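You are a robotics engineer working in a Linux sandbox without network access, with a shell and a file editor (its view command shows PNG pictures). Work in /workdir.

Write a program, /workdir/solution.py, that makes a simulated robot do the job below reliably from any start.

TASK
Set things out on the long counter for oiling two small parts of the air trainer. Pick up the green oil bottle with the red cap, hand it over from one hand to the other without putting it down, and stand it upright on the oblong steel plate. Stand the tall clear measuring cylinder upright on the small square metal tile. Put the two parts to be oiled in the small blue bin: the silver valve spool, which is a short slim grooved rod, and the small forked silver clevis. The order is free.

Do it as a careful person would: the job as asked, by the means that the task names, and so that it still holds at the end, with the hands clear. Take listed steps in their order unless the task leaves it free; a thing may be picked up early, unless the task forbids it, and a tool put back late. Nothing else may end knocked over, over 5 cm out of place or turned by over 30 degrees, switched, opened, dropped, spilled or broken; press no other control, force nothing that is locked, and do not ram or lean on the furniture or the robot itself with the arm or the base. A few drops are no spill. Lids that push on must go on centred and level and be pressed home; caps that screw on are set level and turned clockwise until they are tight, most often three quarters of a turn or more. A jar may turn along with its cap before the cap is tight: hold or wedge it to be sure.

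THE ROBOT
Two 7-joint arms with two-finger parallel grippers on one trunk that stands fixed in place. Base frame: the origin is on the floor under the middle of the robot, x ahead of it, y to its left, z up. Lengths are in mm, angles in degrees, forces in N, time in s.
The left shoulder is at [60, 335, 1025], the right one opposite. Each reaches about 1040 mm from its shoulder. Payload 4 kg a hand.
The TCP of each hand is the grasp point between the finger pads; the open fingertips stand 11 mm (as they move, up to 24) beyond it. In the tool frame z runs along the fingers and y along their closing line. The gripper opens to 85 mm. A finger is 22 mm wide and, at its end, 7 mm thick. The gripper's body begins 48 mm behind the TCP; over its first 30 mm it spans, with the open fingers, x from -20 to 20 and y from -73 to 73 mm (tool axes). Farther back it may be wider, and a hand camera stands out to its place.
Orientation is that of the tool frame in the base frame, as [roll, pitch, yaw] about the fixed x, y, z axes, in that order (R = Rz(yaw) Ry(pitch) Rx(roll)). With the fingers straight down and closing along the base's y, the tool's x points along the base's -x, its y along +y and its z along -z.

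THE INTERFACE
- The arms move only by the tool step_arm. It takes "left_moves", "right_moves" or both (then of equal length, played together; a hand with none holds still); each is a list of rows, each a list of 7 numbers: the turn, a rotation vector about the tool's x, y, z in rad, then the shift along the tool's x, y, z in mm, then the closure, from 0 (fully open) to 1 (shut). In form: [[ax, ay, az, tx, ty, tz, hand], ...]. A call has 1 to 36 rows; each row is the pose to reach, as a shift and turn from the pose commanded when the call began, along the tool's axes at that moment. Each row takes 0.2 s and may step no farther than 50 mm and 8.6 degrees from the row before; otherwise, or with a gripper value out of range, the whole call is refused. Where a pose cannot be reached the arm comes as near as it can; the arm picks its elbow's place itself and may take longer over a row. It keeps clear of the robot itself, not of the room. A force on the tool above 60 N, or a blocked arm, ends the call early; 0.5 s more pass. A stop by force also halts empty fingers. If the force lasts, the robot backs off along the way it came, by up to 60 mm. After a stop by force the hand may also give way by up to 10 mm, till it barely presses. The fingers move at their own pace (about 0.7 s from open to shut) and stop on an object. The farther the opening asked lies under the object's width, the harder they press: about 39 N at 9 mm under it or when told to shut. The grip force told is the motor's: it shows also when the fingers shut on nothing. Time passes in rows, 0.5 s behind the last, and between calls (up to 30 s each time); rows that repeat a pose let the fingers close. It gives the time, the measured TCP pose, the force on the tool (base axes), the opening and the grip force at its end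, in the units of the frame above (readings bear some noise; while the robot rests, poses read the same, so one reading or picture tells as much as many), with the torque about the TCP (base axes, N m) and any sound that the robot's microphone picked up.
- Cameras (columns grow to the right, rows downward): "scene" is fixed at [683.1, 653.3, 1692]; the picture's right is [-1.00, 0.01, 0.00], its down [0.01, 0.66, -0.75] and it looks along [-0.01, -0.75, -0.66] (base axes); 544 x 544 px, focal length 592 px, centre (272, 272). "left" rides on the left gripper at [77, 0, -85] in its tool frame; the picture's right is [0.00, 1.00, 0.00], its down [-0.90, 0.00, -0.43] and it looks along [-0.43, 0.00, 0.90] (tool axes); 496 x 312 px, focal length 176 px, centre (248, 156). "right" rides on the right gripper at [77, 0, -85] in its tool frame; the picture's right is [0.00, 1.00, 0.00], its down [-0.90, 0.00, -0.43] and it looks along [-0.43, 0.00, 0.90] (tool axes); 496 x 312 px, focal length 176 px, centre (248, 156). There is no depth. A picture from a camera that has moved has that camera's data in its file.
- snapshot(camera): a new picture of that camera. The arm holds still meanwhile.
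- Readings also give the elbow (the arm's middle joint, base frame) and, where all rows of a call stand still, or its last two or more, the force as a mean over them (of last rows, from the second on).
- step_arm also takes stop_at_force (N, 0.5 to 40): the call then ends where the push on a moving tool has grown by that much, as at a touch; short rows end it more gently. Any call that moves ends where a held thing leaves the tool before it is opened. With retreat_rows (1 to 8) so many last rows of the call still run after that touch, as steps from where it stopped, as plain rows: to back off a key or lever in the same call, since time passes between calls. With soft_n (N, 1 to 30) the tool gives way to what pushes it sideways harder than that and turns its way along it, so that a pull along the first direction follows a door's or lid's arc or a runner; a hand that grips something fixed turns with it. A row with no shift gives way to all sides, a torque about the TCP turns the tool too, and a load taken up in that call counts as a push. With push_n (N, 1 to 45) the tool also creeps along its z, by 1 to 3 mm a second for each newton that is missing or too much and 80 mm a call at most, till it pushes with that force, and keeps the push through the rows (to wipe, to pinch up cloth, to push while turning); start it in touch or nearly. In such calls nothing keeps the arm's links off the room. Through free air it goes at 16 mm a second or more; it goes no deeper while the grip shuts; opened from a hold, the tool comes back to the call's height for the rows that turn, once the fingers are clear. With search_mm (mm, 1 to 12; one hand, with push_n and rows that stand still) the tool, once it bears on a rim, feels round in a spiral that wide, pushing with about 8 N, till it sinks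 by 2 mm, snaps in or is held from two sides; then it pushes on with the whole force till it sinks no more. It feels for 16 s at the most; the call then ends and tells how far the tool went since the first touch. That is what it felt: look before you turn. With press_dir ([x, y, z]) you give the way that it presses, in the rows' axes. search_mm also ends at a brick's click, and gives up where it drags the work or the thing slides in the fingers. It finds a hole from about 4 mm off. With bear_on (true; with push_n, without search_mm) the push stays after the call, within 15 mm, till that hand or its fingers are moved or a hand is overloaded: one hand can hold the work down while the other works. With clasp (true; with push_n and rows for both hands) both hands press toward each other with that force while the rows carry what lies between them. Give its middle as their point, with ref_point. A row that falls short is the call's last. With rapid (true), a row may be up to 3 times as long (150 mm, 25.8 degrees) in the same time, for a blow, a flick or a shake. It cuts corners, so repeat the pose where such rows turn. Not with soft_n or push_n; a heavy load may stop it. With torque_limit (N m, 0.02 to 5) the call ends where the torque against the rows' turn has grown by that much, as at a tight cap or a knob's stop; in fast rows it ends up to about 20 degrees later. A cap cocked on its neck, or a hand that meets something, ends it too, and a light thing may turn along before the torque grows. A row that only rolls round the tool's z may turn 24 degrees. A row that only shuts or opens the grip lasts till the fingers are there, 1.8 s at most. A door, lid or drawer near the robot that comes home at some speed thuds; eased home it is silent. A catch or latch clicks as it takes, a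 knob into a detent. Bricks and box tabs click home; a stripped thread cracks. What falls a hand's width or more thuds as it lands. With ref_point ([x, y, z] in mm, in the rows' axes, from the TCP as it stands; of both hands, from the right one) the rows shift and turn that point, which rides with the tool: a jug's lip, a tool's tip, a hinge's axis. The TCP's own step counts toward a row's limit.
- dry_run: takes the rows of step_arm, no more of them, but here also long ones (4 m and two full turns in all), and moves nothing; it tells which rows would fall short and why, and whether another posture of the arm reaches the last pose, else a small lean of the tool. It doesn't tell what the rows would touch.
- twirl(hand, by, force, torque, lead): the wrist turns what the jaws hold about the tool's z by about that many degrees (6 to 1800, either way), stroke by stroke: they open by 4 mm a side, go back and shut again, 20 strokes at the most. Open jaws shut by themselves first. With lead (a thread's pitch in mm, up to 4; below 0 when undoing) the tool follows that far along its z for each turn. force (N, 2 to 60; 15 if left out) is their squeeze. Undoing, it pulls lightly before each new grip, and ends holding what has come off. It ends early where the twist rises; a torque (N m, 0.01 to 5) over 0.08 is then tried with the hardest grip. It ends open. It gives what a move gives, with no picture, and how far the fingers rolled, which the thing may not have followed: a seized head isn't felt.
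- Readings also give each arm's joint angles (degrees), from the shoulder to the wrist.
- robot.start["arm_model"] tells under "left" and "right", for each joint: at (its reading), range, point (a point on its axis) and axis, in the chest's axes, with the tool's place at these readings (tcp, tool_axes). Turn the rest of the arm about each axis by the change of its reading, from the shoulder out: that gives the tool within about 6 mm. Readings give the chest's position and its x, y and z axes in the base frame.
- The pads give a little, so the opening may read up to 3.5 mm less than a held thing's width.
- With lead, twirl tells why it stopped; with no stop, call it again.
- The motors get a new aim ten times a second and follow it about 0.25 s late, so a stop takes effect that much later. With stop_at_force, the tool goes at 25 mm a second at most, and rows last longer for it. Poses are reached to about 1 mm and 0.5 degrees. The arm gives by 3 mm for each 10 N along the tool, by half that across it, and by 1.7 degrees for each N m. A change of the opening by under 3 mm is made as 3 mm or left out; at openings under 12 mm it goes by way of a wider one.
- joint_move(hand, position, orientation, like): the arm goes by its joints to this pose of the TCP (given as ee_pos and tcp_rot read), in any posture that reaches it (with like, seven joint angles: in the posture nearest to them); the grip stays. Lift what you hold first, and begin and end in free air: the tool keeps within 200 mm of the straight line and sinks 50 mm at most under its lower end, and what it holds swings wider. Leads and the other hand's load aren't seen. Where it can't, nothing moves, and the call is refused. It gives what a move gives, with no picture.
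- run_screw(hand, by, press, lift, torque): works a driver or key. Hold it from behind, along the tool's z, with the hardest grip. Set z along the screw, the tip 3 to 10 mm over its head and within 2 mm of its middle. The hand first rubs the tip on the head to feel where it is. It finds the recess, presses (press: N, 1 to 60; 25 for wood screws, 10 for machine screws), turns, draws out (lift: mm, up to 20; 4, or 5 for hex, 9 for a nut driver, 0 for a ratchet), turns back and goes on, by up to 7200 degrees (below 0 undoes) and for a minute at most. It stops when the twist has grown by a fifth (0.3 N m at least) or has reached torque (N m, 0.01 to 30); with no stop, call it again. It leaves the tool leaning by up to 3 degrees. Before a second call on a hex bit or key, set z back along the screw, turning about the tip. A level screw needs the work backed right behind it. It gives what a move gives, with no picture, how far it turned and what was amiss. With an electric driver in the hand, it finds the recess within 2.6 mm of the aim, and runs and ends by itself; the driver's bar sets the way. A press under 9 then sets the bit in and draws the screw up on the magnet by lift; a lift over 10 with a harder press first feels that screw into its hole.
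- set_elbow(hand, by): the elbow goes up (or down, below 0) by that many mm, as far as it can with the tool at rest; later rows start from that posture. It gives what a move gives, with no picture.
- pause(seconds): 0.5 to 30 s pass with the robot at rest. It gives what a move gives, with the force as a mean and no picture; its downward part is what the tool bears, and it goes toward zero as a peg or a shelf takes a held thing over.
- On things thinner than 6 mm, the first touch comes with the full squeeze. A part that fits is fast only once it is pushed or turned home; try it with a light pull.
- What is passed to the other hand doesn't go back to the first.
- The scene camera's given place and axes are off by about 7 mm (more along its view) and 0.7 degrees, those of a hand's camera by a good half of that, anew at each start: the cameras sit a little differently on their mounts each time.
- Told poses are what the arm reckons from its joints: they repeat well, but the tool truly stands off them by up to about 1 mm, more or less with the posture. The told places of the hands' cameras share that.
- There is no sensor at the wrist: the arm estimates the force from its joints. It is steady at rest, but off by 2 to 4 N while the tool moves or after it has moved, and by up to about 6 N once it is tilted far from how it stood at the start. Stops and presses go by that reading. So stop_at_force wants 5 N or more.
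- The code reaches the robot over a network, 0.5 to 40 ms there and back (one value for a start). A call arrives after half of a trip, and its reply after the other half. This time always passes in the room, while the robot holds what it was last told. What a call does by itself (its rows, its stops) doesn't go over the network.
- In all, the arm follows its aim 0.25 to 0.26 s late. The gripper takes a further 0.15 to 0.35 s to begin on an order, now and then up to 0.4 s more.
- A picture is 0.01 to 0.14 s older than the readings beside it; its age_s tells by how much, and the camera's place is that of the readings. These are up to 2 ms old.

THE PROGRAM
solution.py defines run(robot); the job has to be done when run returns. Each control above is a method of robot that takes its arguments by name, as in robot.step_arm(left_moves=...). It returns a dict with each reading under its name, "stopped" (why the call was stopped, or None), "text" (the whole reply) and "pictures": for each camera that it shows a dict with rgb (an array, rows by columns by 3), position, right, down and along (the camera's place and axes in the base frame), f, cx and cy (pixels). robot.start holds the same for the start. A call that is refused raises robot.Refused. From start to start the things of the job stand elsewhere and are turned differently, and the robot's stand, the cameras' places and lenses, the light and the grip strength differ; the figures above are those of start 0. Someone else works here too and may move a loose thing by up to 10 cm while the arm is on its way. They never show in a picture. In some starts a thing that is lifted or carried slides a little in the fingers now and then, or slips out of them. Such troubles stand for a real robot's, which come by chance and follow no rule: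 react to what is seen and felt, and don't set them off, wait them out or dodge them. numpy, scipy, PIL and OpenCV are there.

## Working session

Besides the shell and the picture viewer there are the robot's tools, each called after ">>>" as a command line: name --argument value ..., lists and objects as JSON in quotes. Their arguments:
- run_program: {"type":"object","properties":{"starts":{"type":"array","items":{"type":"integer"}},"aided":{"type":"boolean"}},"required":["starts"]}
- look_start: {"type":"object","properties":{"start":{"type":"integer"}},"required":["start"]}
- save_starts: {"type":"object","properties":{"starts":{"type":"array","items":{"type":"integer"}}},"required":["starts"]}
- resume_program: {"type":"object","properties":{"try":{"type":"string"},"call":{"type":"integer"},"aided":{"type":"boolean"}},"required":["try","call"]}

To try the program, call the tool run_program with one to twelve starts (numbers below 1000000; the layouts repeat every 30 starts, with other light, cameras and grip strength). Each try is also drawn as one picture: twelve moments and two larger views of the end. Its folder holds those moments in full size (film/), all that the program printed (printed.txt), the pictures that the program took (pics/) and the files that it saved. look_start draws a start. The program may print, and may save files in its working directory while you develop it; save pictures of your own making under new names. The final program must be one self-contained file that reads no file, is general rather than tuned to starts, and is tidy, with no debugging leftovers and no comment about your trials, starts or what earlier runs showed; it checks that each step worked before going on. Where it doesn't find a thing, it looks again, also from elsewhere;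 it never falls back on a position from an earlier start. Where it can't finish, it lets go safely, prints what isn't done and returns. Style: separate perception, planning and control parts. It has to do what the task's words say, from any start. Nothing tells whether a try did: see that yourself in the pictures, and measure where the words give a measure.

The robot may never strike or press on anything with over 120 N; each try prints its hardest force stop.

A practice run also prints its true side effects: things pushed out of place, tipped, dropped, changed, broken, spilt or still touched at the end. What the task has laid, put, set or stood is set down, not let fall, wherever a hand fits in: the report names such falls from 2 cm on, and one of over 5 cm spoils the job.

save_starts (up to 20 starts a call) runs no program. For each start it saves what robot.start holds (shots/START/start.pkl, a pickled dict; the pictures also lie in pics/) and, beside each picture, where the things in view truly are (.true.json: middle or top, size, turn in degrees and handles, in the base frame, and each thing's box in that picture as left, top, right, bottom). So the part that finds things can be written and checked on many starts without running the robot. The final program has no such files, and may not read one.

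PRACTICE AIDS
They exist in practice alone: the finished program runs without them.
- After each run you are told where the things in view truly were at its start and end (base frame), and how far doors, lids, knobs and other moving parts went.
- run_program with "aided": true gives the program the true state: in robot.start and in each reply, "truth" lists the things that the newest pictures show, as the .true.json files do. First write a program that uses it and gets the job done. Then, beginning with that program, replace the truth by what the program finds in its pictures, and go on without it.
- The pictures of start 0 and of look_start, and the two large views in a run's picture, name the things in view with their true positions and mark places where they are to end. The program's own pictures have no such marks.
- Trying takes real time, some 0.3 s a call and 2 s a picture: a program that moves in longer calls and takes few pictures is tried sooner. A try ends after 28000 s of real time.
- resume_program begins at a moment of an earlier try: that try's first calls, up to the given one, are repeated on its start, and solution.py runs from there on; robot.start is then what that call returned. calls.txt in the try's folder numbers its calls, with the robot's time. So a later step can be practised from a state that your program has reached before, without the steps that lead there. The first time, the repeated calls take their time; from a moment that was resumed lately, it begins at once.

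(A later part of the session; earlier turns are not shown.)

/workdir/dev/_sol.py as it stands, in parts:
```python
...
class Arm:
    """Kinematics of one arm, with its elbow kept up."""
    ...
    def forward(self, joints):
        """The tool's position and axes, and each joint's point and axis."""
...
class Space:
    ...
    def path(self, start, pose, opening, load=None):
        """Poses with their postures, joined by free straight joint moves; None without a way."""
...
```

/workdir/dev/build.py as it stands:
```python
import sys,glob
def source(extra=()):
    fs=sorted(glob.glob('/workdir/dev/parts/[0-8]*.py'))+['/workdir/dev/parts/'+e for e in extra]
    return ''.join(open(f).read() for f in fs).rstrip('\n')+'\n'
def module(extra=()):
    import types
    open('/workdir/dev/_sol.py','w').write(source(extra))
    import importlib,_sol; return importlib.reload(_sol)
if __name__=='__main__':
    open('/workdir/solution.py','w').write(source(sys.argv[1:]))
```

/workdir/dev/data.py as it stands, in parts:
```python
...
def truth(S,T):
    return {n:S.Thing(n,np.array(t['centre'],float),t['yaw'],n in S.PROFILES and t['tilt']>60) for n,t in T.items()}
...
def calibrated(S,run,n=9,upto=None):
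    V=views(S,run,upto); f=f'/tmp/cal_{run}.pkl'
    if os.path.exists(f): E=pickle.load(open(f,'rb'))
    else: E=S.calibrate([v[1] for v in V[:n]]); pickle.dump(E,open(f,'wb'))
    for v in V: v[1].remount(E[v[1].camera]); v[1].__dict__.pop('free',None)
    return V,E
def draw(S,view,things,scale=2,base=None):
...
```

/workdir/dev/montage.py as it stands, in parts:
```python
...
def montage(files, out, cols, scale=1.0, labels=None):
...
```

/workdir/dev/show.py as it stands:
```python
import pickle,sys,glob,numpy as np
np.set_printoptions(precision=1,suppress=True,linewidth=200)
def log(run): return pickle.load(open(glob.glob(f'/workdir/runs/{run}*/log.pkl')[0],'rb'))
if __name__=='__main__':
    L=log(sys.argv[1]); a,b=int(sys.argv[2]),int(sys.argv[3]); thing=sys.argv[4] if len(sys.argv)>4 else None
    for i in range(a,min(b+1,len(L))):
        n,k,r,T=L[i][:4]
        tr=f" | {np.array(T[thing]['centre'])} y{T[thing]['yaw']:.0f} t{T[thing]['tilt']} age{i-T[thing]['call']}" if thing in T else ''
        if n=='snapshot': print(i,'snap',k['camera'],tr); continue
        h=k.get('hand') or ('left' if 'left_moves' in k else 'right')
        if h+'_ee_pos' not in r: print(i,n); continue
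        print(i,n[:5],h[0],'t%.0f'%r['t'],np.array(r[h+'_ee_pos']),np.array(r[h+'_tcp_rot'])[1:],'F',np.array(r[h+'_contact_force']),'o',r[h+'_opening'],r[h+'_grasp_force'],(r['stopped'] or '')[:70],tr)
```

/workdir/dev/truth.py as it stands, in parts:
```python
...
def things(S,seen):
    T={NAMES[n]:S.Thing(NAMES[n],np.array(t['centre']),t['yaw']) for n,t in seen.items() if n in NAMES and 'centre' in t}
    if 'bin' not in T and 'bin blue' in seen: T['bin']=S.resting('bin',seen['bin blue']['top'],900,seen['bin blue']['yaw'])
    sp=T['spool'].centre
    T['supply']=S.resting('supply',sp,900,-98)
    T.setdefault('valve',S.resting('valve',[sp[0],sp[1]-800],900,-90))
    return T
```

```bash
cd /workdir/dev; cat > jumps.py <<'E'
import show,sys,numpy as np
for r in sys.argv[1:]:
    L=show.log(r); last={}; rd=L[0][2]
    for i,(n,k,rep,T) in enumerate(L):
        prev=rd
        if 'left_ee_pos' in rep: rd=rep
        for nm,t in T.items():
            c=np.array(t['centre'],float)
            if nm in last and np.linalg.norm(c-last[nm][0])>5:
                held=any(x[h+'_grasp_force']>10 and np.linalg.norm(np.array(x[h+'_ee_pos'])-cc)<90 for x,cc in((rd,c),(prev,last[nm][0])) for h in('left','right'))
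                if not held: print(r,i,n,nm,last[nm][0],'->',c,'yaw',last[nm][1],t['yaw'],'tilt',t['tilt'],'t',rd['t'],'since call',last[nm][2],'tcps',np.round(rd['left_ee_pos']),np.round(rd['right_ee_pos']))
            last[nm]=(c,t['yaw'],t['call'])
E
python3 jumps.py 005_start0 005_start1 006_start3 006_start4 006_start5 006_start6 006_start7 006_start8 006_start9 006_start10
```

```text
006_start10 48 joint_move plate [ 833. -169.  906.] -> [ 840. -215.  906.] yaw 12.0 10.0 tilt 0 t 91.0 since call 47 tcps [ 838. -158. 1030.] [ 349. -500. 1230.]
006_start10 52 joint_move plate [ 840. -215.  906.] -> [ 840. -221.  906.] yaw 10.0 12.0 tilt 0 t 92.3 since call 51 tcps [ 778. -173. 1061.] [ 350. -500. 1230.]
```

```bash
cd /workdir/dev; python3 - <<'E' 2>/dev/null
import sys; sys.path.insert(0,'/workdir/dev')
import build,data,montage,numpy as np,time,cv2
S=build.module(); ims=[];lab=[]
for run,calls in (('006_start10',(35,36,37,45,46,50)),('006_start5',(76,77,78,80,81,82))):
    V,E=data.calibrated(S,run)
    for i,v,T,rd in V:
        if i in calls:
            im=data.draw(S,v,[t for n,t in data.truth(S,T).items() if n in('bottle','cylinder')],1)
            if v.camera=='scene': im=im[40:352,20:516]
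            ims.append(im); lab.append(f'{run} {i} {v.camera}')
montage.montage(ims,'m0.png',3,1,lab)
E
```

```text
(no output)
```

View /workdir/dev/m0.png

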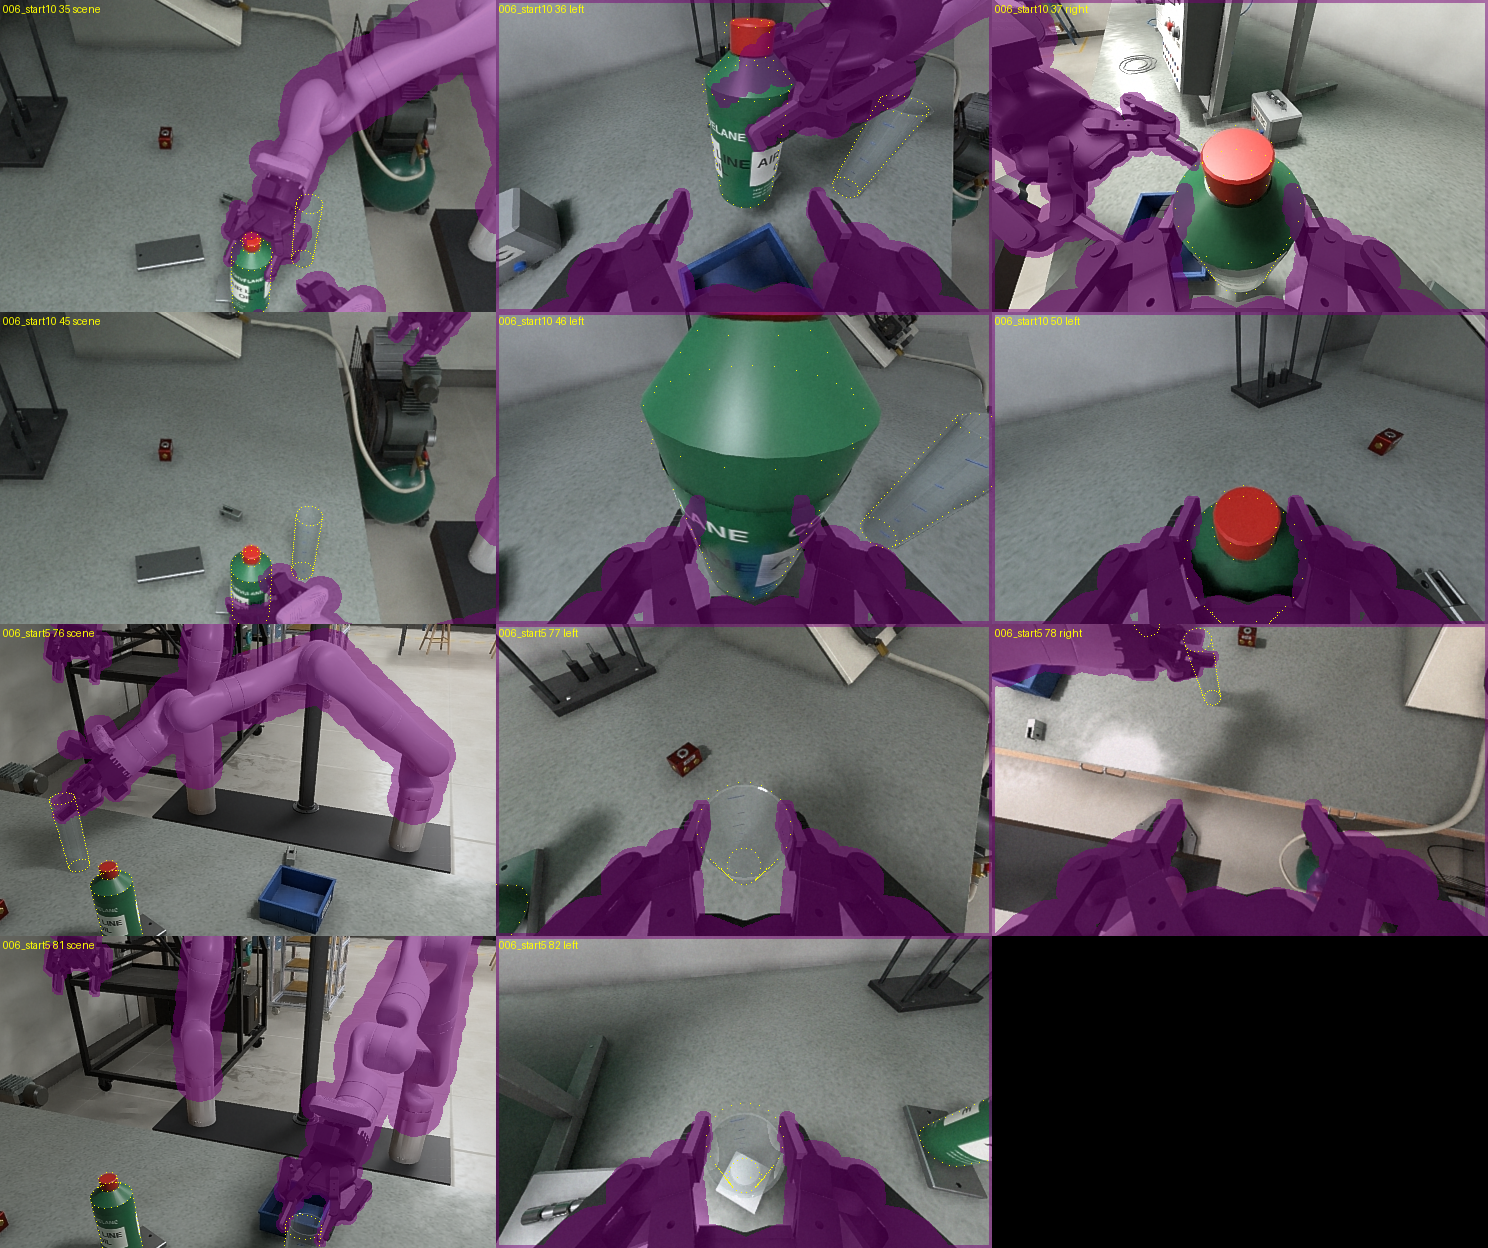

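```bash
cd /workdir/dev; python3 - <<'E'
import build,show,numpy as np
from scipy.spatial.transform import Rotation as R
S=build.module(); np.set_printoptions(precision=1,suppress=True,linewidth=200)
rows=[]
for run in '005_start0 005_start1 006_start3 006_start4 006_start5 006_start6 006_start7 006_start8 006_start9 006_start10'.split():
    L=show.log(run); st=L[0][2]; arms={h:S.Arm(st['arm_model'][h],np.array(st['chest position'])) for h in S.HANDS}; rd=st
    for i,(n,k,r,T) in enumerate(L):
        if n not in('step_arm','joint_move'): continue
        h=k.get('hand') or ('left' if 'left_moves' in k else 'right')
        if n=='joint_move': want=np.array(k['position'])
        else:
            A=R.from_euler('xyz',rd[h+'_tcp_rot'],degrees=True).as_matrix(); want=np.array(rd[h+'_ee_pos'])+A@np.array(k[h+'_moves'][-1][3:6])
        q=np.array(r[h+'_joint angles']); tcp,_,pts,_=arms[h].forward(q); sh=arms[h].shoulder
        d=lambda p:np.linalg.norm((p-sh)[:2])/1000
        e,w,t=d(pts[3]),d(pts[5]),d(tcp)
        load=4.5 if r[h+'_grasp_force']>10 and r[h+'_opening']>60 and r[h+'_opening']<69 else 0
        M=9.81*(2.32*0.51*e+1.61*(e+.58*(w-e))+.68*(w+.17*(t-w))+.5*(w+.45*(t-w))+1.1*(w+.72*(t-w)))+load*t
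        if 'stop_at_force' not in k: rows.append((M,t,load,run,i,n[:5],np.array(r[h+'_ee_pos'])-want,q,(r['stopped'] or '')[-60:-40]))
        rd=r
print(arms['left'].limits.T)
rows.sort(key=lambda r:-r[0])
for r in rows[:34]: print('%.1f %.3f %.1f'%r[:3],*r[3:])
E
```

```text
[[-175. -126. -175.    2. -175. -117. -175.]
 [ 175.  126.  175.  145.  175.  117.  175.]]
36.7 0.983 4.5 006_start4 30 step_ [  0.7  -0.2 -27.8] [ 60.1  67.4   4.4  32.2 -10.6  14.    6.8]  arm was blocked; th
36.6 0.981 4.5 006_start4 29 step_ [-0.4 -0.1  0.1] [ 60.   66.8   3.5  35.3 -10.7  10.    7.9] 
36.0 0.972 4.5 006_start10 57 joint [  1.3  -0.7 -30.8] [34.8 62.9 -0.7 37.5  0.3 11.2  0.5] 
35.9 0.971 4.5 006_start10 58 step_ [  0.8  -0.3 -25.9] [34.7 62.7 -1.  38.5  0.2 10.   0.5]  arm was blocked; th
35.7 0.968 4.5 006_start10 53 joint [ 0.2  0.  -8.6] [34.9 61.2  0.  39.7  0.1  9.5 -0.1] 
34.8 0.945 4.5 006_start3 61 step_ [  0.3  -1.  -17.1] [62.  59.2 -1.2 49.1  0.1  4.7  0.9] 
34.7 0.943 4.5 006_start3 60 step_ [0.2 0.4 0.2] [62.9 59.4  0.6 51.5 -0.4  1.   0. ] 
34.4 0.934 4.5 005_start1 84 step_ [0.3 0.1 0.1] [29.2 60.   1.3 57.3  1.3 -7.2 -2.1] 
34.4 0.935 4.5 005_start1 80 joint [-0.3  0.1 -0.7] [28.1 59.7 -0.7 57.   2.4 -6.6 -1.8] 
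34.2 0.931 4.5 006_start9 91 step_ [0.  0.1 0.1] [51.5 57.7 -1.  55.4 -2.3 -0.9  3.1] 
34.0 0.931 4.5 006_start9 92 step_ [ 0.2 -0.1  3.7] [51.9 55.8 -0.3 54.1 -2.5  1.7  2.9] 
33.5 0.917 4.5 006_start8 52 step_ [ 0.5 -0.1  0.9] [ 33.5  57.2   0.7  62.9   2.3 -10.1  -2.8] 
33.5 0.916 4.5 006_start8 48 joint [-0.1  0.1 -0.5] [33.5 57.   0.7 63.   2.3 -9.9 -2.8] 
33.4 0.918 4.5 006_start10 48 joint [ 6.5  9.9 38.5] [31.6 54.7 -0.6 61.1  1.7 -6.4 -0.1] 
32.2 0.982 0.0 006_start4 27 step_ [-0.1  0.4 -0.6] [ 60.   66.9   3.5  35.  -10.7  10.2   7.9] 
32.1 0.982 0.0 006_start4 28 step_ [ 0.   0.4 -0.3] [ 60.   66.8   3.5  35.2 -10.7  10.    7.9] 
31.6 0.968 0.0 005_start0 75 step_ [ 0.2 -0.1  0.1] [52.3 63.6 -0.7 36.2 -0.5 15.   1.5] 
31.6 0.967 0.0 005_start0 76 step_ [-0.3 -0.1  0.1] [52.4 63.6 -0.7 36.3 -0.5 15.   1.5] 
31.6 0.967 0.0 005_start0 77 step_ [0.  0.1 0. ] [52.4 63.6 -0.7 36.3 -0.5 15.   1.5] 
31.6 0.967 0.0 005_start0 78 step_ [-0.3 -0.2  0.1] [52.9 62.7  0.5 33.1 -0.5 19.2  0.3] 
31.6 0.864 4.5 006_start6 115 joint [0.2 0.1 0.3] [ 33.2  52.6  -2.9  73.4  57.1 -24.  -44.3] 
31.6 0.863 4.5 006_start6 119 step_ [ 0.1 -0.3  0. ] [ 33.4  52.9  -2.5  73.8  55.5 -24.8 -43.3] 
31.3 0.877 4.5 006_start10 52 joint [-0.1  0.7 -7.6] [35.1 46.9  0.3 70.5  0.1 -7.2 -0.3] 
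30.9 0.860 4.5 005_start0 30 step_ [0.2 0.4 0.1] [ 60.4  48.4  -1.1  76.4  -0.9 -13.    1.8] 
30.7 0.950 0.0 006_start4 23 step_ [ 0.4 -0.2  0.8] [ 59.4  59.8   1.   48.1 -10.2   4.1   9.6] 
30.7 0.861 4.5 005_start0 31 step_ [ 0.1 -0.6 -0.5] [61.  46.4 -0.1 74.7 -1.8 -9.3  1.7] 
30.7 0.852 4.5 006_start9 114 step_ [-1.2  0.3 -1.5] [ 11.1  50.1  -1.1  80.4  -0.7 -20.4   1.4] 
30.6 0.852 4.5 006_start9 110 joint [0.6 0.  1.3] [ 11.1  49.5  -1.1  80.1  -0.7 -19.4   1.4] 
30.5 0.943 0.0 006_start3 58 step_ [-0.9  0.1  0.2] [62.9 59.5  0.5 51.4 -0.4  1.2  0. ] 
30.5 0.943 0.0 006_start3 59 step_ [0.  0.  0.2] [62.9 59.4  0.5 51.4 -0.4  1.2  0. ] 
30.3 0.935 0.0 005_start1 87 step_ [-0.8  0.  -6.2] [ 28.   62.4  -0.7  58.    2.4 -10.4  -1.9] 
30.3 0.844 4.5 005_start1 79 joint [-0.1  0.6  0.5] [ 28.5  48.7   0.2  82.2   1.6 -20.9  -1.6] 
30.2 0.935 0.0 005_start0 71 step_ [-0.6  0.3 -0.6] [52.7 56.6  0.1 48.8 -0.7  9.7  0.5] 
30.0 0.932 0.0 006_start9 89 step_ [-0.5 -0.4  0.1] [51.6 57.7 -0.9 55.4 -2.3 -1.   3.1] 
```

```bash
cd /workdir/dev; python3 - <<'E'
import build,truth,numpy as np
S=build.module(); np.set_printoptions(precision=0,suppress=True,linewidth=200)
for s in range(20):
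    d,seen=truth.load(s)
    try: T=truth.things(S,seen)
    except KeyError as e: print(s,'missing',e); continue
    sh={'l':np.array([60,335]),'r':np.array([60,-335])}
    f=lambda n,h: np.linalg.norm(T[n].centre[:2]-sh[h]) if n in T else np.nan
    print(s,'bottle',T['bottle'].centre[:2],'L %4.0f R %4.0f'%(f('bottle','l'),f('bottle','r')),'| plate',T['plate'].centre[:2],'yaw %4.0f'%T['plate'].yaw,'L %4.0f R %4.0f'%(f('plate','l'),f('plate','r')),'| A %4.0f B %4.0f'%(max(f('bottle','r'),f('plate','l')),max(f('bottle','l'),f('plate','r'))),'| cyl L %4.0f R %4.0f tile L %4.0f R %4.0f'%(f('cylinder','l'),f('cylinder','r'),f('tile','l'),f('tile','r')))
E
```

```text
0 bottle [ 477. -425.] L  867 R  427 | plate [ 858. -147.] yaw -132 L  932 R  820 | A  932 B  867 | cyl L  973 R  596 tile L  885 R  931
1 bottle [ 774. -285.] L  946 R  716 | plate [ 883. -119.] yaw   22 L  940 R  851 | A  940 B  946 | cyl L  619 R  665 tile L  840 R  892
2 bottle [ 857. -612.] L 1238 R  844 | plate [ 945. -418.] yaw   38 L 1162 R  889 | A 1162 B 1238 | cyl L  893 R  681 tile L  961 R  782
3 bottle [ 494. -510.] L  950 R  468 | plate [ 736. -282.] yaw  -66 L  915 R  678 | A  915 B  950 | cyl L  981 R  639 tile L  901 R  857
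4 bottle [ 563. -516.] L  989 R  535 | plate [ 765. -349.] yaw  122 L  982 R  705 | A  982 B  989 | cyl L  570 R  549 tile L  888 R  883
5 bottle [ 481. -211.] L  689 R  439 | plate [ 821. -142.] yaw  -23 L  898 R  785 | A  898 B  785 | cyl L  910 R  581 tile L  787 R  930
6 bottle [ 545. -572.] L 1029 R  540 | plate [ 701. -252.] yaw  170 L  869 R  646 | A  869 B 1029 | cyl L  892 R  432 tile L  890 R  859
7 bottle [ 710. -389.] L  973 R  652 | plate [ 699. -172.] yaw   85 L  816 R  659 | A  816 B  973 | cyl L  834 R  398 tile L  749 R  559
8 bottle [ 516. -622.] L 1060 R  539 | plate [ 829. -177.] yaw -115 L  924 R  785 | A  924 B 1060 | cyl L 1003 R  665 tile L  791 R  652
9 bottle [ 633. -407.] L  937 R  578 | plate [ 897. -154.] yaw  149 L  969 R  856 | A  969 B  937 | cyl L  663 R  477 tile L  668 R  665
10 bottle [ 794. -535.] L 1138 R  761 | plate [ 833. -169.] yaw   12 L  923 R  791 | A  923 B 1138 | cyl L  699 R  522 tile L  759 R  686
11 bottle [ 698. -484.] L 1038 R  655 | plate [888.  63.] yaw   82 L  872 R  919 | A  872 B 1038 | cyl L  814 R  464 tile L  889 R  747
12 bottle [ 489. -401.] L  852 R  434 | plate [835. -37.] yaw  141 L  860 R  830 | A  860 B  852 | cyl L  622 R  507 tile L  694 R  718
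13 bottle [ 643. -292.] L  856 R  585 | plate [746. -81.] yaw  -19 L  802 R  732 | A  802 B  856 | cyl L  851 R  496 tile L  832 R  875
14 bottle [ 460. -188.] L  658 R  426 | plate [ 866. -238.] yaw   68 L  989 R  812 | A  989 B  812 | cyl L  909 R  620 tile L  832 R  856
15 bottle [ 659. -400.] L  948 R  603 | plate [ 855. -279.] yaw  134 L 1005 R  797 | A 1005 B  948 | cyl L  852 R  644 tile L  555 R  614
16 bottle [ 456. -273.] L  726 R  401 | plate [888. -71.] yaw -132 L  922 R  869 | A  922 B  869 | cyl L  776 R  585 tile L  530 R  600
17 bottle [ 878. -279.] L 1023 R  820 | plate [894.  74.] yaw  151 L  874 R  929 | A  874 B 1023 | cyl L  757 R  607 tile L  723 R  664
18 bottle [ 738. -332.] L  951 R  678 | plate [649. -72.] yaw   49 L  716 R  645 | A  716 B  951 | cyl L  874 R  506 tile L  833 R  794
19 bottle [ 475. -435.] L  875 R  427 | plate [ 739. -118.] yaw -175 L  816 R  713 | A  816 B  875 | cyl L  960 R  651 tile L  739 R  801
```

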